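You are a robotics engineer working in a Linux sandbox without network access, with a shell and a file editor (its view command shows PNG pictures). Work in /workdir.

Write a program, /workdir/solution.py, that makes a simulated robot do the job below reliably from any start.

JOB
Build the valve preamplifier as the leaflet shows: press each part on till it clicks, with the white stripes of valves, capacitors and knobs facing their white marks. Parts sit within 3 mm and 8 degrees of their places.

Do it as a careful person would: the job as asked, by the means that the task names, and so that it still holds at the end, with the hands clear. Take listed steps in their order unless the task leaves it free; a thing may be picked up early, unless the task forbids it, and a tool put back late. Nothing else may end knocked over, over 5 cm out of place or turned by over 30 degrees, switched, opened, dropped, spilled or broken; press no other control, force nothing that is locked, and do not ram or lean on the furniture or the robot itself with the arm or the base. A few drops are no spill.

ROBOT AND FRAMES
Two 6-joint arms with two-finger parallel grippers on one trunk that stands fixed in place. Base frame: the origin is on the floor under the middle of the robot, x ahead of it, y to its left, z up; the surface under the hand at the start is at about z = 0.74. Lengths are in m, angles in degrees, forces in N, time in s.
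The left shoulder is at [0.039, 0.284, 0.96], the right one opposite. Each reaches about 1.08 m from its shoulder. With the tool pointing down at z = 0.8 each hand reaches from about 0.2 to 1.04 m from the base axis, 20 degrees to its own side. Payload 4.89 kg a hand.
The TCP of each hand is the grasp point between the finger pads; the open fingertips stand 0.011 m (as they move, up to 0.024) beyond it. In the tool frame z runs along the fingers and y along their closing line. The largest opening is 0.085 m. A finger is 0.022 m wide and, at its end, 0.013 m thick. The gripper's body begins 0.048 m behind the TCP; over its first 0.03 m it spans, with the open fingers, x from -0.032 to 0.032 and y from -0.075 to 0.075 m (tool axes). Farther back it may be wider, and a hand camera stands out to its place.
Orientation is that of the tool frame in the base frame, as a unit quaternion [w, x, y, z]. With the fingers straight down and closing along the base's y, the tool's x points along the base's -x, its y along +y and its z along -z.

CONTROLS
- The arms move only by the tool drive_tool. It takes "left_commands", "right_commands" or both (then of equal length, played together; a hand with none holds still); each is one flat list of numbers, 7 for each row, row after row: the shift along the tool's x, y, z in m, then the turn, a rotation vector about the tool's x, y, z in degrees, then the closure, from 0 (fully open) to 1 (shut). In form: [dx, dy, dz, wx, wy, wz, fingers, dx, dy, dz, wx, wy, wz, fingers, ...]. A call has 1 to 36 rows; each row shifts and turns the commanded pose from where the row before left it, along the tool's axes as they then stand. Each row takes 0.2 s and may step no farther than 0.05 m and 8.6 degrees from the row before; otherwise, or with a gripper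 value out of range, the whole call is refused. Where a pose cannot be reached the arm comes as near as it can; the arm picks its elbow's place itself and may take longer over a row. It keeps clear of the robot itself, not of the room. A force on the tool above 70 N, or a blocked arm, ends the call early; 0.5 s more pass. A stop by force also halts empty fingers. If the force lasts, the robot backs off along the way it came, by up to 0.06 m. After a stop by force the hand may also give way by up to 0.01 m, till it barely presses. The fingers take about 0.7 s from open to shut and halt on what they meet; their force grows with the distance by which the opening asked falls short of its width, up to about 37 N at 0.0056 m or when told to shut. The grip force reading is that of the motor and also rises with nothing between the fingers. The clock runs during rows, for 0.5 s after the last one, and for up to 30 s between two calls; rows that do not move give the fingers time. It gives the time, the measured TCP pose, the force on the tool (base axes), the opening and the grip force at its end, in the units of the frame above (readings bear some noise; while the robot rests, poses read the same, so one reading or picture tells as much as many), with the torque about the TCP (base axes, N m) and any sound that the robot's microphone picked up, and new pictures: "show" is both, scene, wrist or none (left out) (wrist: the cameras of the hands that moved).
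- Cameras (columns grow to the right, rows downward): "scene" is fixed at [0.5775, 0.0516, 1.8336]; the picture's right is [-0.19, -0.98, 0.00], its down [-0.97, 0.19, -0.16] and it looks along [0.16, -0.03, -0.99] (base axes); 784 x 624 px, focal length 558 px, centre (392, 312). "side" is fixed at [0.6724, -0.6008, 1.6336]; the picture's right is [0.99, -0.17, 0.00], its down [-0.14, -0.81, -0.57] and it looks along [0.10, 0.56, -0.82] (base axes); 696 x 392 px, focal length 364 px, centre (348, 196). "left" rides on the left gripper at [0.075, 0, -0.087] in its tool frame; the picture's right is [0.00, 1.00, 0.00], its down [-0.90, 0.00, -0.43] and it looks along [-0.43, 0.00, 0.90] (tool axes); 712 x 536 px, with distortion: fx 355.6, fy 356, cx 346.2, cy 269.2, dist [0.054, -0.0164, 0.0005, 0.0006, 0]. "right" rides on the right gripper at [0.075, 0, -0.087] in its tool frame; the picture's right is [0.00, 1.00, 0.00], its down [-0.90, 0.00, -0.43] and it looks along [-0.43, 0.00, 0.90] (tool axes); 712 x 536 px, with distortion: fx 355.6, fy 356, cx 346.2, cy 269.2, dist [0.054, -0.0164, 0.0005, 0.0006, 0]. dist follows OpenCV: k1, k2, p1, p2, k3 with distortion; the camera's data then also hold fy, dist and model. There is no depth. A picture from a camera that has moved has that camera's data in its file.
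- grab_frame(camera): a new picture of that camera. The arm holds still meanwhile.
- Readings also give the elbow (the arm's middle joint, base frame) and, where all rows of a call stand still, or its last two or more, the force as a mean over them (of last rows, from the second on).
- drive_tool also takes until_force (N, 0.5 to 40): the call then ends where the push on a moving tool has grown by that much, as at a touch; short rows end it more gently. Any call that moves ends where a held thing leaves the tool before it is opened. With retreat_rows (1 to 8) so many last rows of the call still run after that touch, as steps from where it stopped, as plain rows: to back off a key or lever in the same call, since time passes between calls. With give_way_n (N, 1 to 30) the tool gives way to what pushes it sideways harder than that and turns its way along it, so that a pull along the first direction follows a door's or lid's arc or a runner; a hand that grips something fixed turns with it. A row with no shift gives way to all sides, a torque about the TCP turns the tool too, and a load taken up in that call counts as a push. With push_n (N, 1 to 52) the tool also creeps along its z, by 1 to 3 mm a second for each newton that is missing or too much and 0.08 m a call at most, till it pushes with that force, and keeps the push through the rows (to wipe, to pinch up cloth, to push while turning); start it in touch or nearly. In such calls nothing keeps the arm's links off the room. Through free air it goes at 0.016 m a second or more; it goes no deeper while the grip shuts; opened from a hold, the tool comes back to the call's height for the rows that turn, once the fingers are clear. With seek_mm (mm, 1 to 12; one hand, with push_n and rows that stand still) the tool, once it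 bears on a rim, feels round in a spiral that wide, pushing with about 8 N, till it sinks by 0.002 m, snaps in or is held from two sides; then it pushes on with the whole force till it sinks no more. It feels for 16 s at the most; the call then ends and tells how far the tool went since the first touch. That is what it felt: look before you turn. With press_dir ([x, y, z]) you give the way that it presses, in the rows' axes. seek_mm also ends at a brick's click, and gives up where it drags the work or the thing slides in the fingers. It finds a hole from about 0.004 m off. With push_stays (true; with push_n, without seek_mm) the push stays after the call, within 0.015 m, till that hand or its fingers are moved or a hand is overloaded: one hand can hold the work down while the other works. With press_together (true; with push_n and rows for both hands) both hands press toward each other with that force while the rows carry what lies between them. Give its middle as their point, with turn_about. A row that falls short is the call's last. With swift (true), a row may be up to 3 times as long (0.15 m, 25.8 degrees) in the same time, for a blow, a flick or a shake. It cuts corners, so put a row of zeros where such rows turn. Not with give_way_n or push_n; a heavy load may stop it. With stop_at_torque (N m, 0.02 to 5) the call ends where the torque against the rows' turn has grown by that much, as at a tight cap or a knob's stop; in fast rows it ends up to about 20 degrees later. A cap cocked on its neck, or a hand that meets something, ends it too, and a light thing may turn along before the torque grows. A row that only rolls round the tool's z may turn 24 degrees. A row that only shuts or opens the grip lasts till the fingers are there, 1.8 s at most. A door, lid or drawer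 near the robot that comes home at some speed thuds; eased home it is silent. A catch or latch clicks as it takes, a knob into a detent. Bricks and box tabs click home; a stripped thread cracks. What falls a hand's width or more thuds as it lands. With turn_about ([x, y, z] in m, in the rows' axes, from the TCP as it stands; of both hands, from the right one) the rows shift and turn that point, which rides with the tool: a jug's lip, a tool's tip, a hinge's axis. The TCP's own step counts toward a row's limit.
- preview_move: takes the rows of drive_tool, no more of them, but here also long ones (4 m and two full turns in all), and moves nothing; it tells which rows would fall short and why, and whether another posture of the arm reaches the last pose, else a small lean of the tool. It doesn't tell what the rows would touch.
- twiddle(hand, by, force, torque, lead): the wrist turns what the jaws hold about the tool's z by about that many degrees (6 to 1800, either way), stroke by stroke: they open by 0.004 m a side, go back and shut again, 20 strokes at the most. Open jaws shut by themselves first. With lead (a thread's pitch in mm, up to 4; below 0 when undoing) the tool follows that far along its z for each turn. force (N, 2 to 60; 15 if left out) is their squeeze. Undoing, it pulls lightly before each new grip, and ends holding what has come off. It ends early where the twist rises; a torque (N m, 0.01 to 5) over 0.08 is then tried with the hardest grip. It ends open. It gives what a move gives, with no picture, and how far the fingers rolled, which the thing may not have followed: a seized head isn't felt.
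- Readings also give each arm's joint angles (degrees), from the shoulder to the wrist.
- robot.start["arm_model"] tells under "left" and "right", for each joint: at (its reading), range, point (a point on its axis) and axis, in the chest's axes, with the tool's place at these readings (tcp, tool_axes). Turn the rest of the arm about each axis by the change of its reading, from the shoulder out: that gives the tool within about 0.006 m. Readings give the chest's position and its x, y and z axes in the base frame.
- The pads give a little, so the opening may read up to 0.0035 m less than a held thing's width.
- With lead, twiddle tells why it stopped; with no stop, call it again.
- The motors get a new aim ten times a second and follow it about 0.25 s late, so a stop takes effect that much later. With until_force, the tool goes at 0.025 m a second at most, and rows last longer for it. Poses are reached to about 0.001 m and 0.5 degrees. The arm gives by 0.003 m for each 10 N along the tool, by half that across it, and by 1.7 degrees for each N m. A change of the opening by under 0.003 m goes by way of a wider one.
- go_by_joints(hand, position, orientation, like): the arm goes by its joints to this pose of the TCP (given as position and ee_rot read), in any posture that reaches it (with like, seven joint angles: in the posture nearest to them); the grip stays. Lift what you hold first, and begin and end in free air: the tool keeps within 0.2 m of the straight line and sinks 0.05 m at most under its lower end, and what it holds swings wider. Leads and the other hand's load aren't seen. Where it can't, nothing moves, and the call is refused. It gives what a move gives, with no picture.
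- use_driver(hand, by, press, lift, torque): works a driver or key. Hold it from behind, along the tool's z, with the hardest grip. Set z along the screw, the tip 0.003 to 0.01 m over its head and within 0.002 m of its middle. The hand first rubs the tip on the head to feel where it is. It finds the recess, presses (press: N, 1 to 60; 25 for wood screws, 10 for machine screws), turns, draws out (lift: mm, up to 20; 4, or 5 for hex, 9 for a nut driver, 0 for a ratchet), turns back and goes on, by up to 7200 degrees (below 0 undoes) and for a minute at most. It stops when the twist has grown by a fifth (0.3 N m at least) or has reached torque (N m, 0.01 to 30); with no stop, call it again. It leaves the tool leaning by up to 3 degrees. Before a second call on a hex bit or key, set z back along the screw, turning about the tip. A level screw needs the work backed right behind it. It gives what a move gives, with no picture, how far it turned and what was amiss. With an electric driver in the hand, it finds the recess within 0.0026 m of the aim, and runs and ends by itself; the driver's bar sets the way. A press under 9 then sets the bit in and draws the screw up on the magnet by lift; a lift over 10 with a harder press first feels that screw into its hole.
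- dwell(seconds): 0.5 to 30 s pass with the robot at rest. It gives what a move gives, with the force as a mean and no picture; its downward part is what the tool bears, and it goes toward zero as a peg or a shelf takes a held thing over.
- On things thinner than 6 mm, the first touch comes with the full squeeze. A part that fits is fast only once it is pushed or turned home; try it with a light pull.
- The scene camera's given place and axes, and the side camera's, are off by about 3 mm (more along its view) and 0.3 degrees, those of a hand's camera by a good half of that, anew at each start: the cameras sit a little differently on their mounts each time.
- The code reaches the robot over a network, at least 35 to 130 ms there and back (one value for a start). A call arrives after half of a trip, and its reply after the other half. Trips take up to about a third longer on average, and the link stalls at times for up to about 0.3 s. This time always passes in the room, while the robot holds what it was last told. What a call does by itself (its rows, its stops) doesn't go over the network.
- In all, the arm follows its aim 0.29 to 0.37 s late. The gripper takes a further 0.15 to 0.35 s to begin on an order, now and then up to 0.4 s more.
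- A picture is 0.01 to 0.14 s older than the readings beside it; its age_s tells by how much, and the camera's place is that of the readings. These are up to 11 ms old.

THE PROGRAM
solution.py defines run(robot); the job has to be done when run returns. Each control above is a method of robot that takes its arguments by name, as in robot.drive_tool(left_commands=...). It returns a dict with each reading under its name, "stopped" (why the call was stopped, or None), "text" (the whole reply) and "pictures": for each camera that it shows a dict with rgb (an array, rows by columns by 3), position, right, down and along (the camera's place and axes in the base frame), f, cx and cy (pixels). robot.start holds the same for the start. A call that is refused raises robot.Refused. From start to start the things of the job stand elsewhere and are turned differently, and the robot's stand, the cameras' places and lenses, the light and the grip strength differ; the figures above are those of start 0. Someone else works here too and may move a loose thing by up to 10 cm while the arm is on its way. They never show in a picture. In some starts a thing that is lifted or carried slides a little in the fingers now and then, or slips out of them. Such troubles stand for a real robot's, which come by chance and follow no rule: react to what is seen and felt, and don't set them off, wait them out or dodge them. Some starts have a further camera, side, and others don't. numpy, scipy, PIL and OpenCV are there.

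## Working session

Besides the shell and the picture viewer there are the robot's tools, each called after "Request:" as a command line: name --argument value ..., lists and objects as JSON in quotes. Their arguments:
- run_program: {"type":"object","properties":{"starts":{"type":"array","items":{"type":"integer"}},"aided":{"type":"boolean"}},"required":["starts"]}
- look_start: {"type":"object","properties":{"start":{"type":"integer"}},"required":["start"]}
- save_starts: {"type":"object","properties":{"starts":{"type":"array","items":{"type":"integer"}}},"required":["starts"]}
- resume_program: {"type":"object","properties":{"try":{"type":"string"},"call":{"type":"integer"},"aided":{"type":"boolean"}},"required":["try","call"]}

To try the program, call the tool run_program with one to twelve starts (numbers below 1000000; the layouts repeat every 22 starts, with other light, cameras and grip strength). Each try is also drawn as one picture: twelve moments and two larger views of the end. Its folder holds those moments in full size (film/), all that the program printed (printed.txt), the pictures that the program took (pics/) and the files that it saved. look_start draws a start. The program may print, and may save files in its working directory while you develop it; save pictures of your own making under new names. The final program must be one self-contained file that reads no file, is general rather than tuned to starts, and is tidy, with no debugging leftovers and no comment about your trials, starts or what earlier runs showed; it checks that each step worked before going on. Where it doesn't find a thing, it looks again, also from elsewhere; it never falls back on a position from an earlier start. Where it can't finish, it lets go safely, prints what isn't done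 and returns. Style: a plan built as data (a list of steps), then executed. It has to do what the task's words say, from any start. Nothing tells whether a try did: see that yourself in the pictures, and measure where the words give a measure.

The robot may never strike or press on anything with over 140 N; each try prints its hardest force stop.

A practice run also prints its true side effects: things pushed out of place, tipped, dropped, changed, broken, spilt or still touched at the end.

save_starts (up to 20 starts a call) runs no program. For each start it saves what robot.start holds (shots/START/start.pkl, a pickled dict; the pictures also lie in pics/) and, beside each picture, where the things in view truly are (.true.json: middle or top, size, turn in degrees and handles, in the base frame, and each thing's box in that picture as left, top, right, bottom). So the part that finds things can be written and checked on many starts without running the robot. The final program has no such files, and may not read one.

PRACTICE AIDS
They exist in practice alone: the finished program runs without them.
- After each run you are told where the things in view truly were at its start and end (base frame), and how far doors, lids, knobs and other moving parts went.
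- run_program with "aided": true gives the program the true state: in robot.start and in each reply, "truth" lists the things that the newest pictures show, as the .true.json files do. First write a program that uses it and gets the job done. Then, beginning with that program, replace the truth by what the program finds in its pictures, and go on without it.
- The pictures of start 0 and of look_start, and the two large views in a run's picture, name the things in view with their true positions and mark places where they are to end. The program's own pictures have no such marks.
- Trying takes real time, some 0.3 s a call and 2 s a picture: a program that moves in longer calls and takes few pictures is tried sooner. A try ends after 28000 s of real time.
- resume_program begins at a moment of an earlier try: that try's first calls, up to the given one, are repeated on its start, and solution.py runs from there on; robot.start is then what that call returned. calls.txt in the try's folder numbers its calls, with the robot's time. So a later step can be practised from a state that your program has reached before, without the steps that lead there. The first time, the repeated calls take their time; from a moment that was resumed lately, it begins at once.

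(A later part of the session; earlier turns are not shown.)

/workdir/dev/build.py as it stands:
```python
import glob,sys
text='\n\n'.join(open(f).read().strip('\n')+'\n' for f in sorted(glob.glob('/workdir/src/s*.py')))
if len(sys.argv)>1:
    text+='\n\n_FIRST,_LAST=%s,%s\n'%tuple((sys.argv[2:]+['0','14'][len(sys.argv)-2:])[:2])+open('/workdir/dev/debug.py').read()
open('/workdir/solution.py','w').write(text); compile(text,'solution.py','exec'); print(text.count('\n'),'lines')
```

```bash
cd /workdir && python3 dev/build.py && python3 -m py_compile solution.py && wc -l solution.py && diff /tmp/final_v20.py solution.py
```

```text
2425 lines
2425 solution.py
1408c1408
<     The stripe stays in doubt while looks disagree about it.
---
>     Where two looks disagree about the stripe, a further one decides.
1419c1419
<     if kind is CAPACITOR and np.all(angle_between(part.unseen_sides, X) > 20.0):
---
>     if kind is CAPACITOR and part.knows_face and np.all(angle_between(part.unseen_sides, X) > 20.0):
1420a1421
>         part.blank_sides = [side for side in part.blank_sides if angle_between(side, part.pose[:3, 0]) > 20.0]
2035c2036
< ATTEMPTS, MOST_MOVES, MOST_LOOKS, MOST_REDOS = 12, 16, 4, 3
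---
> ATTEMPTS, MOST_MOVES, MOST_LOOKS, MOST_APPROACHES, MOST_REDOS = 12, 16, 4, 4, 3
2048a2050
>         self.approaches = 0        # since a hand last went down to a part
2218a2221,2226
>         if self.approaches >= MOST_APPROACHES:
>             self.approaches = 0
>             part.forget()
>             part.snags.append(tool)
>             raise Setback(f'the looks at the {part.kind.name} do not agree')
>         self.approaches += 1
2226a2235
>             self.approaches = 0
2243c2252
<         arm.has_clicked, tool = False, part.pose @ grip.tool
---
>         self.approaches, arm.has_clicked, tool = 0, False, part.pose @ grip.tool
```

```bash
cd /workdir && cp solution.py /tmp/final_v21.py && rm -rf /tmp/src_v21 && cp -r src /tmp/src_v21 && sed -n 1395,1440p solution.py && sed -n 2030,2425p solution.py
```

```text
    """Moves a part toward where a view shows it, as far as that view is the surer."""
    gain = part.spread @ np.linalg.inv(part.spread + shown.spread)
    centre = part.centre + np.r_[gain @ (shown.centre - part.centre)[:2], 0.0]
    if shown.seen_from < 1.25 * part.seen_from:
        part.pose, centre[2] = shown.pose, shown.centre[2]
    part.pose = shifted(part.pose, centre - part.centre)
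    part.spread = part.spread - gain @ part.spread + 0.0005 ** 2 * np.eye(2)
    part.seen_from = min(part.seen_from, shown.seen_from)


def read_marks(view, part, pose, solids):
    """Turns a part's frame so that it agrees with the end and the stripe that the view shows at this pose.

    Where two looks disagree about the stripe, a further one decides.
    """
    kind, verdict = part.kind, end_verdict(view, part.kind, pose, solids)
    if verdict is False:
        part.pose, pose = flipped(kind, part.pose), flipped(kind, pose)
    part.knows_top |= verdict is not None
    angle, blank = stripe_angle(view, kind, pose, solids) if kind.is_marked else (0.0, [])
    part.blank_sides += blank
    if angle is not None:
        part.pose, part.knows_face = spun(part.pose, angle), not part.knows_face or abs(wrapped(angle)) < 30.0
        part.knows_top |= kind in KNOBS
    if kind is CAPACITOR and part.knows_face and np.all(angle_between(part.unseen_sides, X) > 20.0):
        part.knows_face = False
        part.blank_sides = [side for side in part.blank_sides if angle_between(side, part.pose[:3, 0]) > 20.0]


# ------------------------------------------------------------------ choosing grips and routes

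HOVER = 0.10          # the hand comes down on a place from this high, and leaves it so
SLACK = 0.009         # the fingers open by this much more than a part is wide
REGRIP = 3.0          # the cost of setting a part down on the way
NUDGE = 3.0           # the cost of pushing it along the table
AWKWARD = 5.0         # the least cost of a grip that only serves to lay a part down elsewhere


@dataclass(frozen=True)
class Grip:
    tool: np.ndarray       # the tool's pose in the part's frame
    width: float           # between the pads when they hold the part
    opening: float         # between the pads as they come and go
    is_awkward: bool = False


        view.screens = gripper_solids(self.pose, self.width)
        return view


# ------------------------------------------------------------------ doing the job

ATTEMPTS, MOST_MOVES, MOST_LOOKS, MOST_APPROACHES, MOST_REDOS = 12, 16, 4, 4, 3
MOST_SLIDE = 0.032         # how much lower than it was gripped a part may come to hang
CALIBRATION_ROLLS = ((-110.0, 0.0, 110.0), (-80.0, 30.0, 140.0), (-140.0, -30.0, 80.0))
SWEEP = [(x, y) for row, y in enumerate(np.linspace(0.5, -0.6, 6)) for x in (0.70, 0.95)[::(-1) ** row]]


class Builder:
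    """Carries out the plan."""

    def __init__(self, robot):
        self.robot, self.bench = robot, Bench()
        self.arms = {hand: Arm(robot, hand) for hand in SIDES}
        self.scene_mount, self.scene_axes = np.zeros(6), np.eye(3)
        self.rolls = {hand: itertools.cycle(CALIBRATION_ROLLS) for hand in SIDES}
        self.approaches = 0        # since a hand last went down to a part
        self.jammed = []           # the steps whose part is stuck short of its seat
        self.redone = []

    def build(self, plan):
        agenda = plan * 2 if self.persist(self.prepare) else []     # a step that fails in its turn gets a second chance
        while agenda:
            step = agenda.pop(0)
            if step not in self.bench.done and step.after in ('', *(done.name for done in self.bench.done)):
                self.persist(self.fit, step)
                agenda[:0] = self.popped_steps()
        self.persist(self.park)
        left = [step.name for step in plan if step not in self.bench.done or step in self.jammed]
        print('Not done: ' + ', '.join(left) if left else 'The preamplifier is built.')

    def persist(self, task, *arguments):
        """Does a task; after a setback it frees the hands, takes stock and tries again. Tells whether it worked."""
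        for attempt in range(ATTEMPTS):
            try:
                if attempt:
                    self.survey()
                task(*arguments)
                return True
            except (Setback, Impasse, self.robot.Refused) as trouble:
                print(f'Setback: {trouble}')
                for arm in self.arms.values():
                    self.let_go(arm)
                if isinstance(trouble, Impasse):
                    break
        return False

    def popped_steps(self):
        """The steps to do again at once, since their part may be one that was heard to pop loose."""
        steps = []
        for arm in self.arms.values():
            while arm.pops:
                steps += self.bench.loosen(*arm.pops.pop())
        if steps:
            print('Setback: a part popped loose; pressing on again: ' + ', '.join(step.name for step in steps))
        self.redone += steps
        return [step for step in steps if self.redone.count(step) <= MOST_REDOS]

    # -------------------------------------------------------------- moving about

    def park(self, but=None):
        for hand, arm in self.arms.items():
            if hand != but and not arm.is_parked:
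                arm.travel(parking(hand), self.bench.solids())

    def go(self, hand, tool, opening=0.0):
        """Brings a hand to a pose, with the other one out of the way."""
        self.park(but=hand)
        arm = self.arms[hand]
        if not arm.leg:
            arm.opening = opening
        arm.travel(tool, self.bench.solids())
        return arm

    # -------------------------------------------------------------- looking

    def prepare(self):
        if not self.bench.chassis:
            self.survey()
        for hand in ('right', 'left'):
            if self.arms[hand].mount is None:
                self.calibrate(hand)

    def survey(self):
        """Looks at the whole table from above, with the arms out of the way."""
        self.park()
        view = View(self.robot.grab_frame(camera='scene')['pictures']['scene'], self.scene_mount)
        self.scene_axes = view.pose[:3, :3]
        self.bench.find_furnishings(view)
        if not self.bench.chassis:
            raise Setback('the chassis is not in sight')
        self.bench.observe(view, is_thorough=True)

    def look_down_on(self, hand, target, distance, roll=0.0):
        """A steep view of a point, with the wrist rolled about so far."""
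        tools, joints, eyes = look_poses(hand, target, (distance,), self.bench.solids())
        if not len(tools):
            raise Setback(f'the {hand} hand cannot get a view')
        costs = np.abs(joints[:, 5] - roll) + 2.0 * np.abs(angle_between(eyes - target, Z) - 20.0) + 0.3 * np.abs(joints[:, 4] - 90.0)
        return self.go(hand, tools[costs.argmin()], FULL_OPENING).look()

    def calibrate(self, hand):
        """Works out how a hand's camera sits on its mount, and where the chassis is, from three looks at it."""
        bench, chassis = self.bench, self.bench.chassis
        views = [self.look_down_on(hand, chassis.pose[:3, 3] + DECK * Z, 0.22, roll * SIDES[hand]) for roll in next(self.rolls[hand])]
        pose, mount = fit_chassis(views, chassis.pose, bench.solids(chassis), reach=0.024)
        if pose is None:
            bench.chassis = None
            raise Setback('the print on the chassis is not where it should be')
        self.arms[hand].mount = mount
        if chassis.seen_from > CLOSE:
            error = pose[:3, 3] - chassis.pose[:3, 3]
            self.scene_mount[:3] += error @ self.scene_axes
            for thing in (bench.board, bench.leaflet, *bench.loose):
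                if thing and thing.seen_from > 0.5:
                    thing.pose = shifted(thing.pose, error)
        chassis.pose, chassis.seen_from = pose, 0.22
        for view in views:
            bench.observe(view)

    def locate_chassis(self, view, hand):
        """Brings the chassis's pose up to date, where a hand's view shows enough of its print."""
        chassis, solids = self.bench.chassis, self.bench.solids(self.bench.chassis)
        if landmarks_in_sight(view, chassis.pose, solids).sum() >= 15:
            pose = fit_chassis([view], chassis.pose, solids, self.arms[hand].mount, 0.004 if chassis.seen_from < CLOSE else 0.016)[0]
            chassis.seen_from = np.inf if pose is None else 0.22
            if pose is None:
                raise Setback('the chassis is not where it was')
            chassis.pose = pose

    def inspect(self, part):
        """Looks at a part from close by till its place, its stance, its top and its stripe are known, or no look helps."""
        for _ in range(2 * MOST_LOOKS):
            if part not in self.bench.loose or len(part.looks) >= MOST_LOOKS or part.is_known:
                break
            look = plan_look(self.bench, part, {hand: (arm.joints, not arm.is_parked) for hand, arm in self.arms.items()})
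            if not look:
                break
            hand, tool, eye = look
            part.looks.append(eye)
            self.bench.observe(self.go(hand, tool, FULL_OPENING).look())
        if part.blank_sides and not part.knows_face:
            part.pose = spun(part.pose, bearing(part.unseen_sides.sum(axis=0) + 0.01 * Y))

    def find(self, kind):
        """The loose parts of a kind, once every loose part has been inspected; searches the table where there is none."""
        for place in (None, None, *SWEEP, None):
            for _ in range(MOST_LOOKS):
                parts = list(self.bench.loose)
                for part in sorted(parts, key=lambda part: -part.centre[1]):
                    self.inspect(part)
                if parts == self.bench.loose:
                    break
            if self.bench.loose_of(kind):
                return self.bench.loose_of(kind)
            if place:
                self.bench.observe(self.look_down_on(nearer_hand(place), np.array([*place, TABLE]), 0.30), is_thorough=True)
            else:
                self.survey()
        raise Impasse(f'no {kind.name} is to be found')

    # -------------------------------------------------------------- handling the parts

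    def fit(self, step):
        """Brings a part to its seat, in as many carries as that takes."""
        if self.bench.chassis.seen_from > CLOSE:
            middle = self.bench.chassis.pose[:3, 3] + DECK * Z
            self.locate_chassis(self.look_down_on(nearer_hand(middle), middle, 0.22), nearer_hand(middle))
        for _ in range(MOST_MOVES):
            if step in self.bench.done:
                return
            if self.bench.board and np.isinf(self.bench.board.seen_from):
                self.survey()
            move = choose_move(self.bench, self.find(step.kind), step)
            try:
                if isinstance(move, Nudge):
                    self.nudge(move)
                elif self.pick(move):
                    self.deliver(self.arms[move.hand], step)
            except Setback:
                move.part.setbacks += 1
                self.bench.upset.add(move.part.kind)
                raise
        raise Setback(f'{step.name} takes too many moves')

    def approach(self, part, hand, tool, opening):
        """Brings a hand over a tool pose that is meant for a part; tells whether the part is still where it was."""
        if self.approaches >= MOST_APPROACHES:
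            self.approaches = 0
            part.forget()
            part.snags.append(tool)
            raise Setback(f'the looks at the {part.kind.name} do not agree')
        self.approaches += 1
        planned = part.pose
        self.bench.observe(self.go(hand, shifted(tool, HOVER * Z), opening).look())
        return part in self.bench.loose and np.all(np.array(difference(planned, part.pose)) < (0.006, 8.0))

    def nudge(self, nudge):
        """Pushes a part along with the shut fingers; where it ends is then found by looking."""
        arm, part, planned, heading = self.arms[nudge.hand], nudge.part, nudge.part.centre, unit(nudge.way)
        if self.approach(part, nudge.hand, nudge.tool, 0.0):
            self.approaches = 0
            part.nudges += 1
            tool = shifted(nudge.tool, (part.centre - planned) * [1.0, 1.0, 0.0])
            if arm.come_down(tool):
                arm.feel_along(shifted(tool, nudge.way + RUN_UP * heading))
                part.pose = shifted(part.pose, max((arm.pose - tool)[:3, 3] @ heading - RUN_UP, 0.0) * heading)
                arm.glide(shifted(arm.pose, -RUN_UP * heading))
            part.forget()
            self.bench.upset.add(part.kind)
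            arm.rise()

    def pick(self, leg):
        """Grips the leg's part and lifts it; tells False where the plan turns out to hold no longer."""
        bench, arm, part, grip = self.bench, self.arms[leg.hand], leg.part, leg.grip
        if (not self.approach(part, leg.hand, part.pose @ grip.tool, grip.opening) or (leg.is_last and not part.knows_face)
                or not is_accessible(leg.hand, part.pose @ grip.tool, grip, bench.solids(part))):
            return False
        self.approaches, arm.has_clicked, tool = 0, False, part.pose @ grip.tool
        is_down = arm.come_down(tool)
        if is_down:
            arm.settle(tool)
            arm.set_opening(0.0)
        if not (is_down and arm.is_closed_on(grip)):
            arm.set_opening(max(grip.opening, arm.width + SLACK * is_down))
            part.forget()
            part.snags.append(tool)
            raise Setback(f'the fingers did not {"close on" if is_down else "get down to"} the {part.kind.name}')
        arm.leg, arm.load = leg, pose_at(local(arm.pose, tool[:3, 3]) * [1.0, 0.0, 1.0]) @ inverse(grip.tool)
        bench.loose.remove(part)
        bench.held = part
        for step in bench.open_steps(part.kind):
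            if length(bench.seat(step)[:3, 3] - part.pose[:3, 3]) < 0.02 and part.is_upright:
                has_come = arm.draw_out(0.015)
                arm.pops.clear()
                if not has_come:
                    self.coax(arm, bench.seat(step))
                    self.finish(arm, step)
                    return False
        arm.glide(*plan_lift(leg.hand, arm.pose, arm.width, bench.solids(), arm.load_skin, bench.table))
        return True

    def deliver(self, arm, step):
        """Carries the held part to its leg's goal, which moves along with the chassis or the board under it."""
        bench, leg, kind = self.bench, arm.leg, arm.leg.part.kind
        self.carry(arm, leg.goal)
        view = arm.look()
        angle = turn_in_hand(view, kind, arm.pose @ arm.load) if leg.is_last and kind in KNOBS else 0.0
        view.screens += Thing(kind, arm.pose @ arm.load).solids()
        base = next((slab for slab in bench.slabs() if slab.is_under(leg.goal[:3, 3])), None)
        before = base and base.pose
        bench.observe(view)
        if leg.is_last:
            self.locate_chassis(view, arm.hand)
        elif base and np.isinf(base.seen_from):
            raise Setback(f'the {base.kind.name} is not where it was')
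        goal = base.pose @ inverse(before) @ leg.goal if base else leg.goal
        if abs(angle) > 4.0:
            arm.load = spun(arm.load, angle)
            if not is_accessible(arm.hand, goal @ inverse(arm.load), leg.grip, bench.solids()):
                raise Setback(f'the {kind.name} has turned in the fingers')
        if leg.is_last:
            self.press(arm, goal, step)
        elif self.put_down(arm, goal):
            self.leave(arm, goal)
        else:
            raise Setback(f'the {kind.name} does not come to rest')

    def carry(self, arm, goal):
        if arm.is_closed_on(arm.leg.grip):
            self.go(arm.hand, shifted(goal @ inverse(arm.load), HOVER * Z))
        if not arm.is_closed_on(arm.leg.grip):
            raise Setback(f'the {arm.leg.part.kind.name} has left the fingers')

    def lower(self, arm, goal, entry=0.011):
        """Brings the held part down on a place till it touches; tells how far above the place it then is."""
        tool = goal @ inverse(arm.load)
        if arm.come_down(shifted(tool, (entry + 0.003) * Z)):
            arm.settle(shifted(tool, (entry + 0.003) * Z))
            arm.feel_along(shifted(tool, -0.012 * Z))
        return arm.height_over(goal)

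    def put_down(self, arm, goal):
        """Lowers the held part on a resting place, feeling for a hole where there is one; tells whether it rests there."""
        height = self.lower(arm, goal)
        if arm.leg.part.kind.pins and goal[2, 2] > 0.98 and self.bench.board and self.bench.board.is_under(goal[:3, 3]):
            if 0.005 < height < 0.020:
                arm.push_home(8.0)
            return abs(arm.height_over(goal)) < 0.007
        return -0.010 < height < MOST_SLIDE

    def press(self, arm, seat, step):
        """Presses the held part on till it clicks. Where it does not, it is drawn out and tried beside the seat, or turned."""
        arm.has_clicked, kind, leg = False, step.kind, arm.leg
        turned = [spun(seat, count * kind.play) for count in (1, -1, 2, -2) if kind.pins]
        beside = [shifted(seat, offset) for offset in 0.0025 * radial([0.0, 120.0, 240.0])]
        for aim in (seat, beside[0], *turned[:2], *beside[1:], *turned[2:]):
            if aim is not seat and not is_accessible(arm.hand, aim @ inverse(arm.load), leg.grip, self.bench.solids()):
                continue
            pops = len(arm.pops)
            height = self.lower(arm, aim, kind.entry)
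            if height > kind.entry + MOST_SLIDE or not arm.is_closed_on(leg.grip):
                break
            has_sunk = arm.has_clicked or (kind is SHIELD and height < 0.003) or arm.push_home(kind.push)
            if has_sunk or arm.height_over(seat) < min(height, kind.entry) - 0.003 or height < kind.entry - 0.004:
                self.coax(arm, seat)
            height = arm.height_over(seat)
            arm.load = inverse(arm.pose) @ shifted(arm.pose @ arm.load, max(-height, 0.0) * Z)
            if arm.has_clicked or not arm.draw_out(max(kind.entry - max(height, 0.0), 0.0) + 0.004):
                return self.finish(arm, step)
            if kind is SHIELD and height < 0.003 and len(arm.pops) == pops:
                # A shield looks the same from both ends, but clicks only with its foot down.
                arm.load, leg.part.pose = flipped(SHIELD, arm.load), flipped(SHIELD, leg.part.pose)
                break
        self.bench.chassis.seen_from = np.inf
        raise Setback(f'{step.name} did not click')

    def coax(self, arm, seat):
        """Presses harder on a part that is halfway in, and gives it slack to right itself."""
        grip = arm.leg.grip
        for attempt, force in enumerate((20.0, 30.0, 28.0)):
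            if arm.has_clicked or not arm.is_closed_on(grip) or arm.height_over(seat) < -0.004:
                break
            if attempt:
                arm.set_opening(grip.width + 0.005)
                arm.set_opening(0.0)
            if attempt == 1:
                arm.push_home(force)
            else:
                arm.bear_down(force, arm.height_over(seat))

    def finish(self, arm, step):
        """Lets go of a part that is fast on its seat."""
        if not arm.has_clicked:
            print(f'{step.name} holds against a pull, but no click was heard')
        if not arm.has_clicked and arm.height_over(self.bench.seat(step)) > 0.005:
            self.jammed.append(step)
        elif step.kind in KNOBS:
            self.line_up(arm, step)
        self.bench.done.append(step)
        self.release(arm)

    def line_up(self, arm, step):
        """Turns a seated knob till its pointer faces its mark."""
        seat = self.bench.seat(step)
        for _ in range(3):
            angle = turn_in_hand(arm.look(), step.kind, seat)
            tool = twisted(arm.pose, np.r_[np.zeros(5), -np.radians(angle)], seat[:3, 3])
            if not 3.0 < abs(angle) < 30.0 or not is_accessible(arm.hand, tool, arm.leg.grip, self.bench.solids()):
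                break
            arm.glide(tool, stop_at_torque=0.6)

    def leave(self, arm, goal):
        """Leaves the held part where it has come to rest."""
        part = arm.leg.part
        part.pose = shifted(goal, ((arm.pose @ arm.load)[:3, 3] - goal[:3, 3]) * [1.0, 1.0, 0.0])
        part.looks, part.blank_sides, part.spread = [], [], 0.002 ** 2 * np.eye(2)
        if arm.leg.grip.is_awkward:
            part.forget()
        self.bench.loose.append(part)
        self.release(arm)

    def release(self, arm):
        arm.set_opening(arm.leg.grip.opening)
        arm.leg = self.bench.held = None
        arm.rise()

    def let_go(self, arm):
        """Frees a hand after a setback: a part that it still holds goes back to where it came from."""
        if arm.pose[2, 3] < TABLE + 0.18:
            arm.rise()
        for _ in range(ATTEMPTS):
            if not arm.leg or arm.width < 0.01:
                break
            part = arm.leg.part
            try:
                self.go(arm.hand, shifted(part.pose @ inverse(arm.load), HOVER * Z))
            except Setback:
                continue
            self.put_down(arm, part.pose)
            self.leave(arm, part.pose)
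            part.forget()
        if arm.leg and arm.width < 0.01:
            arm.leg = self.bench.held = None


def nearer_hand(place):
    return 'left' if place[1] > 0.0 else 'right'


def run(robot):
    Builder(robot).build(PLAN)
```

Request:
run_program --starts '[254,257,258,259,260,261,262,263,264,265,266,267]'

```text
start 254: the program ran to its end; ended at 866 s after 336 calls; force stops 0; side effects: none; picture: runs/033_start254/film.png
truly, at the start (base frame, m): preamp chassis middle [0.798, -0.102, 0.774], turned -93.0 degrees; valve middle [0.993, -0.119, 0.78], turned -48.0 degrees; valve shield middle [0.883, -0.351, 0.774], turned -83.0 degrees; valve middle [0.63, -0.047, 0.78], turned -101.0 degrees; valve shield middle [0.648, -0.236, 0.774], turned -57.0 degrees; valve middle [0.961, -0.006, 0.78], turned -16.0 degrees; valve shield middle [0.912, -0.516, 0.774], turned -150.0 degrees; transformer middle [1.076, 0.158, 0.774], turned 147.0 degrees; transformer middle [0.752, 0.301, 0.774], turned -50.0 degrees; capacitor middle [0.671, 0.026, 0.754], turned -93.0 degrees; capacitor middle [0.775, 0.206, 0.771], turned -60.0 degrees; large knob middle [0.731, -0.319, 0.75], turned -23.0 degrees; small knob middle [0.642, -0.125, 0.75], turned 131.0 degrees; small knob middle [0.714, -0.459, 0.75], turned -103.0 degrees; large knob middle [0.979, -0.207, 0.75], turned -124.0 degrees; valve board middle [0.81, 0.17, 0.748], turned -90.0 degrees
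truly, at the end (base frame, m): preamp chassis middle [0.798, -0.102, 0.774], turned -93.0 degrees; valve middle [0.85, -0.105, 0.838], turned -93.0 degrees; valve shield middle [0.847, -0.163, 0.828], turned -41.0 degrees; valve middle [0.847, -0.163, 0.838], turned -93.0 degrees; valve shield middle [0.853, -0.047, 0.828], turned -76.0 degrees; valve middle [0.853, -0.047, 0.838], turned -94.0 degrees; valve shield middle [0.85, -0.105, 0.828], turned -93.0 degrees; transformer middle [0.856, 0.013, 0.832], turned 87.0 degrees; transformer middle [0.843, -0.223, 0.832], turned -93.0 degrees; capacitor middle [0.789, -0.19, 0.824], turned -93.0 degrees; capacitor middle [0.799, -0.014, 0.824], turned -93.0 degrees; large knob middle [0.748, 0.013, 0.807], turned -94.0 degrees; small knob middle [0.74, -0.139, 0.807], turned -93.0 degrees; small knob middle [0.744, -0.059, 0.807], turned -94.0 degrees; large knob middle [0.736, -0.211, 0.807], turned -94.0 degrees
The preamplifier is built.

start 257: the program ran to its end; ended at 915 s after 316 calls; force stops 0; side effects: none; picture: runs/033_start257/film.png
truly, at the start (base frame, m): preamp chassis middle [0.8, 0.07, 0.774], turned -90.0 degrees; valve middle [0.674, 0.044, 0.78], turned 80.0 degrees; valve shield middle [0.666, -0.018, 0.774], turned 163.0 degrees; valve middle [0.653, 0.206, 0.78], turned -139.0 degrees; valve shield middle [0.937, -0.306, 0.774], turned -178.0 degrees; valve middle [0.937, 0.131, 0.78], turned 20.0 degrees; valve shield middle [0.963, 0.033, 0.774], turned 145.0 degrees; transformer middle [1.003, 0.187, 0.774], turned -102.0 degrees; transformer middle [0.918, 0.284, 0.779], turned -96.0 degrees; capacitor middle [0.923, 0.439, 0.754], turned -111.0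 degrees; capacitor middle [0.732, 0.441, 0.754], turned 127.0 degrees; large knob middle [0.903, -0.153, 0.75], turned 90.0 degrees; small knob middle [0.835, -0.366, 0.75], turned 56.0 degrees; small knob middle [0.786, -0.194, 0.75], turned -103.0 degrees; large knob middle [0.716, -0.355, 0.75], turned 61.0 degrees; valve board middle [0.81, 0.32, 0.748], turned -90.0 degrees
truly, at the end (base frame, m): preamp chassis middle [0.8, 0.07, 0.774], turned -90.0 degrees; valve middle [0.852, 0.012, 0.838], turned -90.0 degrees; valve shield middle [0.852, 0.07, 0.828], turned 148.0 degrees; valve middle [0.852, 0.069, 0.838], turned -90.0 degrees; valve shield middle [0.852, 0.012, 0.828], turned -119.0 degrees; valve middle [0.851, 0.127, 0.838], turned -90.0 degrees; valve shield middle [0.852, 0.128, 0.828], turned 145.0 degrees; transformer middle [0.852, 0.188, 0.832], turned 90.0 degrees; transformer middle [0.852, -0.048, 0.832], turned -90.0 degrees; capacitor middle [0.795, -0.018, 0.824], turned -90.0 degrees; capacitor middle [0.796, 0.158, 0.824], turned -90.0 degrees; large knob middle [0.744, -0.042, 0.807], turned -90.0 degrees; small knob middle [0.744, 0.03, 0.807], turned -90.0 degrees; small knob middle [0.744, 0.11, 0.807], turned -89.0 degrees; large knob middle [0.744, 0.182, 0.807], turned -90.0 degrees
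The preamplifier is built.

start 258: the program ran to its end; ended at 1070 s after 386 calls; force stops 0; side effects: none; picture: runs/033_start258/film.png
truly, at the start (base frame, m): preamp chassis middle [0.838, -0.093, 0.774], turned -89.0 degrees; valve middle [0.754, 0.279, 0.78], turned 67.0 degrees; valve shield middle [0.769, -0.344, 0.774], turned -113.0 degrees; valve middle [0.664, -0.029, 0.78], turned -99.0 degrees; valve shield middle [0.814, -0.491, 0.774], turned -180.0 degrees; valve middle [0.684, -0.092, 0.78], turned 3.0 degrees; valve shield middle [0.922, -0.44, 0.774], turned 34.0 degrees; transformer middle [0.821, 0.336, 0.774], turned 51.0 degrees; transformer middle [0.997, 0.161, 0.774], turned -47.0 degrees; capacitor middle [0.67, 0.058, 0.754], turned 63.0 degrees; capacitor middle [0.97, -0.074, 0.754], turned 21.0 degrees; large knob middle [0.706, -0.414, 0.75], turned -68.0 degrees; small knob middle [0.979, -0.002, 0.75], turned -132.0 degrees; small knob middle [0.675, -0.305, 0.75], turned -73.0 degrees; large knob middle [0.697, -0.169, 0.75], turned 45.0 degrees; valve board middle [0.81, 0.17, 0.748], turned -90.0 degrees
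truly, at the end (base frame, m): preamp chassis middle [0.838, -0.093, 0.774], turned -89.0 degrees; valve middle [0.892, -0.149, 0.838], turned -90.0 degrees; valve shield middle [0.889, -0.034, 0.828], turned -52.0 degrees; valve middle [0.891, -0.091, 0.838], turned -89.0 degrees; valve shield middle [0.89, -0.092, 0.828], turned -103.0 degrees; valve middle [0.889, -0.034, 0.838], turned -88.0 degrees; valve shield middle [0.891, -0.15, 0.828], turned 110.0 degrees; transformer middle [0.888, 0.026, 0.832], turned -89.0 degrees; transformer middle [0.892, -0.21, 0.832], turned 91.0 degrees; capacitor middle [0.833, -0.005, 0.824], turned -89.0 degrees; capacitor middle [0.836, -0.181, 0.824], turned -89.0 degrees; large knob middle [0.78, 0.018, 0.807], turned -89.0 degrees; small knob middle [0.782, -0.054, 0.807], turned -90.0 degrees; small knob middle [0.783, -0.134, 0.807], turned -90.0 degrees; large knob middle [0.784, -0.206, 0.807], turned -89.0 degrees
Setback: the capacitor has left the fingers
Setback: the red knob has left the fingers
Setback: the fingers did not close on the red knob
The preamplifier is built.

start 259: the program ran to its end; ended at 865 s after 339 calls; force stops 0; side effects: none; picture: runs/033_start259/film.png
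truly, at the start (base frame, m): preamp chassis middle [0.864, -0.037, 0.774], turned 176.0 degrees; valve middle [0.769, 0.1, 0.78], turned 179.0 degrees; valve shield middle [0.934, -0.244, 0.774], turned -62.0 degrees; valve middle [0.961, 0.109, 0.78], turned -125.0 degrees; valve shield middle [1.11, -0.318, 0.774], turned -33.0 degrees; valve middle [1.04, 0.299, 0.78], turned 26.0 degrees; valve shield middle [0.919, -0.373, 0.774], turned 135.0 degrees; transformer middle [0.823, 0.381, 0.774], turned 158.0 degrees; transformer middle [0.844, 0.107, 0.774], turned -77.0 degrees; capacitor middle [0.734, 0.385, 0.754], turned -122.0 degrees; capacitor middle [0.962, 0.315, 0.758], turned 40.0 degrees; large knob middle [0.773, -0.367, 0.75], turned -49.0 degrees; small knob middle [0.854, -0.244, 0.75], turned -48.0 degrees; small knob middle [0.863, -0.192, 0.75], turned -19.0 degrees; large knob middle [0.74, -0.192, 0.75], turned 156.0 degrees; valve board middle [0.86, 0.22, 0.748], turned -90.0 degrees
truly, at the end (base frame, m): preamp chassis middle [0.864, -0.037, 0.774], turned 176.0 degrees; valve middle [0.86, -0.088, 0.838], turned 175.0 degrees; valve shield middle [0.86, -0.088, 0.828], turned -53.0 degrees; valve middle [0.918, -0.093, 0.838], turned 175.0 degrees; valve shield middle [0.802, -0.084, 0.828], turned -23.0 degrees; valve middle [0.802, -0.084, 0.838], turned 175.0 degrees; valve shield middle [0.918, -0.093, 0.828], turned 145.0 degrees; transformer middle [0.977, -0.097, 0.832], turned -4.0 degrees; transformer middle [0.742, -0.08, 0.832], turned -4.0 degrees; capacitor middle [0.952, -0.039, 0.824], turned 176.0 degrees; capacitor middle [0.776, -0.026, 0.824], turned 176.0 degrees; large knob middle [0.756, 0.028, 0.807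], turned 176.0 degrees; small knob middle [0.908, 0.016, 0.807], turned 176.0 degrees; small knob middle [0.828, 0.022, 0.807], turned 176.0 degrees; large knob middle [0.98, 0.011, 0.807], turned 176.0 degrees
The preamplifier is built.

start 260: the program ran to its end; ended at 901 s after 359 calls; force stops 0; side effects: none; picture: runs/033_start260/film.png
truly, at the start (base frame, m): preamp chassis middle [0.866, -0.148, 0.774], turned -94.0 degrees; valve middle [0.675, -0.104, 0.78], turned 160.0 degrees; valve shield middle [0.728, -0.355, 0.774], turned -29.0 degrees; valve middle [0.692, 0.019, 0.78], turned 62.0 degrees; valve shield middle [0.941, -0.412, 0.774], turned 1.0 degrees; valve middle [1.04, -0.077, 0.78], turned 104.0 degrees; valve shield middle [0.825, -0.434, 0.774], turned -66.0 degrees; transformer middle [0.929, 0.147, 0.779], turned -90.0 degrees; transformer middle [1.019, -0.159, 0.774], turned 99.0 degrees; capacitor middle [0.964, 0.318, 0.754], turned 131.0 degrees; capacitor middle [0.785, 0.29, 0.754], turned 101.0 degrees; large knob middle [0.719, -0.267, 0.75], turned -151.0 degrees; small knob middle [0.828, -0.522, 0.75], turned -55.0 degrees; small knob middle [1.01, -0.251, 0.75], turned 86.0 degrees; large knob middle [0.702, -0.188, 0.75], turned -14.0 degrees; valve board middle [0.879, 0.117, 0.748], turned -98.0 degrees
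truly, at the end (base frame, m): preamp chassis middle [0.865, -0.148, 0.774], turned -94.0 degrees; valve middle [0.922, -0.094, 0.838], turned -94.0 degrees; valve shield middle [0.922, -0.094, 0.828], turned 26.0 degrees; valve middle [0.913, -0.21, 0.838], turned -94.0 degrees; valve shield middle [0.913, -0.21, 0.828], turned 72.0 degrees; valve middle [0.917, -0.152, 0.838], turned -94.0 degrees; valve shield middle [0.917, -0.152, 0.828], turned 4.0 degrees; transformer middle [0.926, -0.034, 0.832], turned -94.0 degrees; transformer middle [0.908, -0.27, 0.832], turned 86.0 degrees; capacitor middle [0.854, -0.235, 0.824], turned -94.0 degrees; capacitor middle [0.868, -0.06, 0.824], turned -94.0 degrees; large knob middle [0.801, -0.255, 0.807], turned -95.0 degrees; small knob middle [0.813, -0.104, 0.807], turned -96.0 degrees; small knob middle [0.807, -0.184, 0.807], turned -95.0 degrees; large knob middle [0.818, -0.032, 0.807], turned -94.0 degrees
The preamplifier is built.

start 261: the program ran to its end; ended at 928 s after 365 calls; force stops 0; side effects: none; picture: runs/033_start261/film.png
truly, at the start (base frame, m): preamp chassis middle [0.8, -0.13, 0.774], turned -90.0 degrees; valve middle [0.919, 0.279, 0.78], turned 109.0 degrees; valve shield middle [0.729, -0.377, 0.774], turned 175.0 degrees; valve middle [0.652, 0.152, 0.78], turned -169.0 degrees; valve shield middle [0.896, -0.453, 0.774], turned -131.0 degrees; valve middle [0.677, 0.28, 0.78], turned 129.0 degrees; valve shield middle [0.777, -0.493, 0.774], turned -106.0 degrees; transformer middle [0.872, 0.172, 0.779], turned -79.0 degrees; transformer middle [0.942, -0.238, 0.774], turned 148.0 degrees; capacitor middle [0.92, -0.006, 0.753], turned 160.0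 degrees; capacitor middle [0.759, 0.247, 0.754], turned -83.0 degrees; large knob middle [0.655, -0.171, 0.75], turned 78.0 degrees; small knob middle [0.989, -0.338, 0.75], turned -95.0 degrees; small knob middle [0.685, -0.459, 0.75], turned -44.0 degrees; large knob middle [0.811, -0.379, 0.75], turned 62.0 degrees; valve board middle [0.828, 0.134, 0.748], turned -87.0 degrees
truly, at the end (base frame, m): preamp chassis middle [0.8, -0.13, 0.774], turned -90.0 degrees; valve middle [0.852, -0.188, 0.838], turned -89.0 degrees; valve shield middle [0.852, -0.188, 0.828], turned -125.0 degrees; valve middle [0.852, -0.13, 0.838], turned -89.0 degrees; valve shield middle [0.852, -0.072, 0.828], turned -71.0 degrees; valve middle [0.852, -0.072, 0.838], turned -91.0 degrees; valve shield middle [0.852, -0.13, 0.828], turned -46.0 degrees; transformer middle [0.851, -0.013, 0.832], turned -90.0 degrees; transformer middle [0.852, -0.248, 0.832], turned 90.0 degrees; capacitor middle [0.796, -0.218, 0.824], turned -90.0 degrees; capacitor middle [0.796, -0.042, 0.824], turned -90.0 degrees; large knob middle [0.744, -0.018, 0.807], turned -90.0 degrees; small knob middle [0.744, -0.17, 0.807], turned -91.0 degrees; small knob middle [0.744, -0.09, 0.807], turned -91.0 degrees; large knob middle [0.744, -0.242, 0.807], turned -89.0 degrees
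Setback: the right arm was stopped on its way
The preamplifier is built.

start 262: the program ran to its end; ended at 889 s after 330 calls; force stops 0; side effects: none; picture: runs/033_start262/film.png
truly, at the start (base frame, m): preamp chassis middle [0.843, 0.062, 0.774], turned -90.0 degrees; valve middle [0.63, 0.249, 0.78], turned -160.0 degrees; valve shield middle [0.8, -0.188, 0.774], turned 101.0 degrees; valve middle [0.893, 0.473, 0.78], turned -24.0 degrees; valve shield middle [1.005, -0.28, 0.774], turned -25.0 degrees; valve middle [0.718, 0.485, 0.78], turned 49.0 degrees; valve shield middle [0.721, -0.149, 0.774], turned -28.0 degrees; transformer middle [0.887, 0.355, 0.779], turned -84.0 degrees; transformer middle [0.997, 0.044, 0.774], turned 53.0 degrees; capacitor middle [0.679, 0.416, 0.754], turned 104.0 degrees; capacitor middle [0.967, 0.17, 0.754], turned -169.0 degrees; large knob middle [1.026, -0.172, 0.75], turned -117.0 degrees; small knob middle [0.672, 0.047, 0.75], turned 27.0 degrees; small knob middle [0.757, -0.256, 0.75], turned 179.0 degrees; large knob middle [0.651, -0.127, 0.75], turned -172.0 degrees; valve board middle [0.841, 0.32, 0.748], turned -92.0 degrees
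truly, at the end (base frame, m): preamp chassis middle [0.843, 0.062, 0.774], turned -90.0 degrees; valve middle [0.895, 0.005, 0.838], turned -90.0 degrees; valve shield middle [0.895, 0.12, 0.828], turned 70.0 degrees; valve middle [0.894, 0.062, 0.838], turned -90.0 degrees; valve shield middle [0.895, 0.004, 0.828], turned 34.0 degrees; valve middle [0.895, 0.119, 0.838], turned -90.0 degrees; valve shield middle [0.895, 0.062, 0.828], turned -58.0 degrees; transformer middle [0.895, 0.18, 0.832], turned 90.0 degrees; transformer middle [0.895, -0.055, 0.832], turned 90.0 degrees; capacitor middle [0.839, -0.026, 0.823], turned -90.0 degrees; capacitor middle [0.839, 0.15, 0.824], turned -90.0 degrees; large knob middle [0.787, -0.05, 0.807], turned -90.0 degrees; small knob middle [0.787, 0.102, 0.807], turned -90.0 degrees; small knob middle [0.787, 0.022, 0.807], turned -90.0 degrees; large knob middle [0.787, 0.174, 0.807], turned -90.0 degrees
The preamplifier is built.

start 263: the program ran to its end; ended at 755 s after 292 calls; force stops 0; side effects: none; picture: runs/033_start263/film.png
truly, at the start (base frame, m): preamp chassis middle [0.835, -0.039, 0.774], turned 34.0 degrees; valve middle [0.634, 0.268, 0.78], turned 111.0 degrees; valve shield middle [0.917, -0.265, 0.774], turned -78.0 degrees; valve middle [0.914, 0.339, 0.78], turned 20.0 degrees; valve shield middle [0.721, -0.256, 0.774], turned -154.0 degrees; valve middle [0.631, 0.203, 0.78], turned 111.0 degrees; valve shield middle [0.861, -0.406, 0.774], turned 14.0 degrees; transformer middle [0.987, 0.185, 0.774], turned -83.0 degrees; transformer middle [0.918, 0.184, 0.779], turned -96.0 degrees; capacitor middle [0.643, 0.374, 0.754], turned -101.0 degrees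; capacitor middle [0.713, 0.344, 0.754], turned 77.0 degrees; large knob middle [0.648, -0.243, 0.75], turned 12.0 degrees; small knob middle [0.822, -0.232, 0.75], turned 153.0 degrees; small knob middle [0.628, -0.131, 0.75], turned 109.0 degrees; large knob middle [0.747, -0.365, 0.75], turned -145.0 degrees; valve board middle [0.81, 0.22, 0.748], turned -90.0 degrees
truly, at the end (base frame, m): preamp chassis middle [0.835, -0.039, 0.774], turned 34.0 degrees; valve middle [0.854, 0.037, 0.838], turned 32.0 degrees; valve shield middle [0.806, 0.004, 0.828], turned -59.0 degrees; valve middle [0.807, 0.005, 0.838], turned 34.0 degrees; valve shield middle [0.758, -0.028, 0.828], turned -136.0 degrees; valve middle [0.758, -0.028, 0.838], turned 34.0 degrees; valve shield middle [0.854, 0.036, 0.828], turned 47.0 degrees; transformer middle [0.708, -0.062, 0.832], turned 34.0 degrees; transformer middle [0.904, 0.07, 0.832], turned 34.0 degrees; capacitor middle [0.91, 0.007, 0.824], turned 34.0 degrees; capacitor middle [0.764, -0.092, 0.824], turned 34.0 degrees; large knob middle [0.773, -0.148, 0.807], turned 34.0 degrees; small knob middle [0.899, -0.063, 0.807], turned 34.0 degrees; small knob middle [0.833, -0.108, 0.807], turned 36.0 degrees; large knob middle [0.959, -0.023, 0.807], turned 34.0 degrees
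The preamplifier is built.

start 264: the program ran to its end; ended at 844 s after 294 calls; force stops 0; side effects: none; picture: runs/033_start264/film.png
truly, at the start (base frame, m): preamp chassis middle [0.809, -0.052, 0.774], turned -90.0 degrees; valve middle [0.658, 0.089, 0.78], turned 4.0 degrees; valve shield middle [0.959, -0.129, 0.774], turned 29.0 degrees; valve middle [0.627, 0.238, 0.78], turned -76.0 degrees; valve shield middle [0.821, -0.421, 0.774], turned 77.0 degrees; valve middle [0.987, 0.022, 0.78], turned 98.0 degrees; valve shield middle [0.793, -0.284, 0.774], turned -43.0 degrees; transformer middle [0.822, 0.392, 0.774], turned -134.0 degrees; transformer middle [1.016, 0.273, 0.774], turned -116.0 degrees; capacitor middle [0.801, 0.341, 0.754], turned 106.0 degrees; capacitor middle [0.771, 0.254, 0.771], turned -61.0 degrees; large knob middle [0.957, -0.233, 0.75], turned 116.0 degrees; small knob middle [0.686, 0.012, 0.75], turned 82.0 degrees; small knob middle [0.7, -0.357, 0.75], turned 82.0 degrees; large knob middle [0.641, -0.173, 0.75], turned 81.0 degrees; valve board middle [0.805, 0.217, 0.748], turned -91.0 degrees
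truly, at the end (base frame, m): preamp chassis middle [0.808, -0.052, 0.774], turned -90.0 degrees; valve middle [0.861, 0.006, 0.838], turned -90.0 degrees; valve shield middle [0.86, -0.11, 0.828], turned 58.0 degrees; valve middle [0.86, -0.053, 0.838], turned -91.0 degrees; valve shield middle [0.861, 0.006, 0.828], turned 152.0 degrees; valve middle [0.86, -0.11, 0.838], turned -89.0 degrees; valve shield middle [0.86, -0.052, 0.828], turned 16.0 degrees; transformer middle [0.861, 0.066, 0.832], turned 90.0 degrees; transformer middle [0.86, -0.17, 0.832], turned -90.0 degrees; capacitor middle [0.804, -0.14, 0.823], turned -90.0 degrees; capacitor middle [0.805, 0.036, 0.824], turned -90.0 degrees; large knob middle [0.751, -0.163, 0.807], turned -90.0 degrees; small knob middle [0.752, -0.091, 0.807], turned -91.0 degrees; small knob middle [0.753, -0.011, 0.807], turned -91.0 degrees; large knob middle [0.753, 0.061, 0.807], turned -91.0 degrees
The preamplifier is built.

start 265: the program ran to its end; ended at 3137 s after 839 calls; force stops 0; side effects: none; picture: runs/033_start265/film.png
truly, at the start (base frame, m): preamp chassis middle [0.8, 0.07, 0.774], turned -90.0 degrees; valve middle [0.759, 0.469, 0.78], turned 38.0 degrees; valve shield middle [0.802, -0.261, 0.774], turned 87.0 degrees; valve middle [0.763, 0.284, 0.785], turned -117.0 degrees; valve shield middle [0.923, -0.327, 0.774], turned -145.0 degrees; valve middle [0.656, 0.006, 0.78], turned 119.0 degrees; valve shield middle [0.953, 0.069, 0.774], turned 165.0 degrees; transformer middle [0.845, 0.354, 0.779], turned -84.0 degrees; transformer middle [0.662, 0.206, 0.774], turned -96.0 degrees; capacitor middle [0.907, 0.509, 0.754], turned 148.0 degrees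; capacitor middle [0.674, 0.14, 0.754], turned 133.0 degrees; large knob middle [0.672, -0.145, 0.75], turned 96.0 degrees; small knob middle [0.669, -0.22, 0.75], turned 166.0 degrees; small knob middle [0.9, -0.191, 0.75], turned -71.0 degrees; large knob middle [0.938, -0.032, 0.75], turned 88.0 degrees; valve board middle [0.799, 0.319, 0.748], turned -92.0 degrees
truly, at the end (base frame, m): preamp chassis middle [0.809, 0.065, 0.774], turned -93.0 degrees; valve middle [0.862, 0.062, 0.838], turned -93.0 degrees; valve shield middle [0.865, 0.12, 0.828], turned 82.0 degrees; valve middle [0.769, 0.297, 0.785], turned -120.0 degrees; valve shield middle [0.861, 0.062, 0.828], turned -104.0 degrees; valve middle [0.865, 0.12, 0.838], turned -92.0 degrees; valve shield middle [0.953, 0.069, 0.774], turned 165.0 degrees; transformer middle [0.868, 0.18, 0.832], turned -93.0 degrees; transformer middle [0.854, -0.056, 0.832], turned -93.0 degrees; capacitor middle [0.811, 0.153, 0.824], turned -93.0 degrees; capacitor middle [0.8, -0.023, 0.824], turned -93.0 degrees; large knob middle [0.76, 0.18, 0.807], turned -94.0 degrees; small knob middle [0.751, 0.028, 0.807], turned -93.0 degrees; small knob middle [0.756, 0.108, 0.807], turned -93.0 degrees; large knob middle [0.747, -0.044, 0.807], turned -94.0 degrees
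Setback: the fingers did not get down to the valve
Setback: the fingers did not close on the valve
Setback: the fingers did not close on the valve
Setback: the fingers did not close on the valve
Setback: the fingers did not get down to the valve
Setback: the fingers did not get down to the valve
Setback: the fingers did not close on the valve
Setback: the fingers did not get down to the valve
Setback: the fingers did not close on the valve
Setback: the fingers did not close on the valve
Setback: the fingers did not close on the valve
Setback: the fingers did not close on the valve
Setback: the fingers did not close on the valve
Setback: the fingers did not close on the valve
Setback: the fingers did not close on the valve
Setback: the fingers did not close on the valve
Setback: the fingers did not close on the valve
Setback: the fingers did not close on the valve
Setback: the fingers did not get down to the valve
Setback: the fingers did not close on the valve
Setback: the fingers did not close on the valve
Setback: the fingers did not close on the valve
Setback: the fingers did not close on the valve
Setback: the fingers did not close on the valve
Setback: the fingers did not close on the valve
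Setback: the right arm was stopped on its way
Setback: the right arm was stopped on its way
Setback: the right arm was stopped on its way
Setback: the right arm was stopped on its way
Setback: the right arm was stopped on its way
Setback: the right arm was stopped on its way
Setback: the right arm was stopped on its way
Setback: the right arm was stopped on its way
Setback: the right arm was stopped on its way
Setback: the right arm was stopped on its way
Setback: the right arm was stopped on its way
Setback: the right arm was stopped on its way
Not done: valve V3, shield V3

start 266: the program ran to its end; ended at 980 s after 357 calls; force stops 0; side effects: none; picture: runs/033_start266/film.png
truly, at the start (base frame, m): preamp chassis middle [0.831, 0.078, 0.774], turned 180.0 degrees; valve middle [0.809, 0.447, 0.78], turned 133.0 degrees; valve shield middle [0.832, -0.29, 0.774], turned -118.0 degrees; valve middle [0.849, 0.211, 0.78], turned 22.0 degrees; valve shield middle [0.85, -0.125, 0.774], turned 154.0 degrees; valve middle [0.633, 0.298, 0.78], turned 54.0 degrees; valve shield middle [0.894, -0.214, 0.774], turned -71.0 degrees; transformer middle [0.661, 0.216, 0.774], turned -14.0 degrees; transformer middle [1.088, 0.223, 0.774], turned -12.0 degrees; capacitor middle [0.621, 0.112, 0.754], turned -21.0 degrees; capacitor middle [0.804, 0.19, 0.753], turned -111.0 degrees; large knob middle [0.964, -0.094, 0.75], turned -35.0 degrees; small knob middle [0.642, 0.06, 0.75], turned 57.0 degrees; small knob middle [0.773, -0.055, 0.75], turned -41.0 degrees; large knob middle [0.671, -0.154, 0.75], turned 57.0 degrees; valve board middle [0.81, 0.32, 0.748], turned -90.0 degrees
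truly, at the end (base frame, m): preamp chassis middle [0.831, 0.078, 0.774], turned 180.0 degrees; valve middle [0.831, 0.026, 0.838], turned 179.0 degrees; valve shield middle [0.831, 0.026, 0.828], turned -103.0 degrees; valve middle [0.773, 0.026, 0.838], turned -179.0 degrees; valve shield middle [0.889, 0.026, 0.828], turned 169.0 degrees; valve middle [0.889, 0.026, 0.838], turned 179.0 degrees; valve shield middle [0.773, 0.026, 0.828], turned -34.0 degrees; transformer middle [0.949, 0.025, 0.832], turned 0.0 degrees; transformer middle [0.712, 0.027, 0.832], turned 0.0 degrees; capacitor middle [0.743, 0.082, 0.824], turned 180.0 degrees; capacitor middle [0.919, 0.082, 0.824], turned 180.0 degrees; large knob middle [0.719, 0.135, 0.807], turned 179.0 degrees; small knob middle [0.791, 0.134, 0.807], turned -180.0 degrees; small knob middle [0.871, 0.134, 0.807], turned 180.0 degrees; large knob middle [0.943, 0.134, 0.807], turned 180.0 degrees
Setback: the fingers did not close on the shield
Setback: the chassis is not where it was
The preamplifier is built.

start 267: the program ran to its end; ended at 868 s after 338 calls; force stops 0; side effects: none; picture: runs/033_start267/film.png
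truly, at the start (base frame, m): preamp chassis middle [0.799, 0.032, 0.774], turned -91.0 degrees; valve middle [0.669, 0.134, 0.78], turned 137.0 degrees; valve shield middle [0.719, -0.307, 0.774], turned -43.0 degrees; valve middle [0.781, 0.246, 0.785], turned -116.0 degrees; valve shield middle [0.948, -0.21, 0.774], turned 82.0 degrees; valve middle [0.636, 0.217, 0.78], turned 134.0 degrees; valve shield middle [1.041, -0.288, 0.774], turned 60.0 degrees; transformer middle [0.939, 0.089, 0.774], turned -147.0 degrees; transformer middle [0.924, 0.243, 0.779], turned -97.0 degrees; capacitor middle [0.632, 0.003, 0.753], turned -63.0 degrees; capacitor middle [0.669, 0.451, 0.754], turned -14.0 degrees; large knob middle [0.896, -0.343, 0.75], turned 100.0 degrees; small knob middle [0.642, -0.236, 0.75], turned -147.0 degrees; small knob middle [0.892, -0.218, 0.75], turned -14.0 degrees; large knob middle [0.72, -0.165, 0.75], turned -51.0 degrees; valve board middle [0.817, 0.281, 0.748], turned -91.0 degrees
truly, at the end (base frame, m): preamp chassis middle [0.799, 0.031, 0.774], turned -91.0 degrees; valve middle [0.852, 0.088, 0.838], turned -92.0 degrees; valve shield middle [0.851, 0.03, 0.828], turned 15.0 degrees; valve middle [0.851, 0.03, 0.838], turned -91.0 degrees; valve shield middle [0.852, 0.088, 0.828], turned 140.0 degrees; valve middle [0.849, -0.028, 0.838], turned -91.0 degrees; valve shield middle [0.849, -0.028, 0.828], turned 118.0 degrees; transformer middle [0.853, 0.148, 0.832], turned 89.0 degrees; transformer middle [0.848, -0.087, 0.832], turned -91.0 degrees; capacitor middle [0.792, -0.056, 0.824], turned -91.0 degrees; capacitor middle [0.796, 0.119, 0.824], turned -91.0 degrees; large knob middle [0.74, -0.079, 0.807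], turned -91.0 degrees; small knob middle [0.744, 0.073, 0.807], turned -92.0 degrees; small knob middle [0.742, -0.007, 0.807], turned -92.0 degrees; large knob middle [0.745, 0.145, 0.807], turned -91.0 degrees
The preamplifier is built.
```

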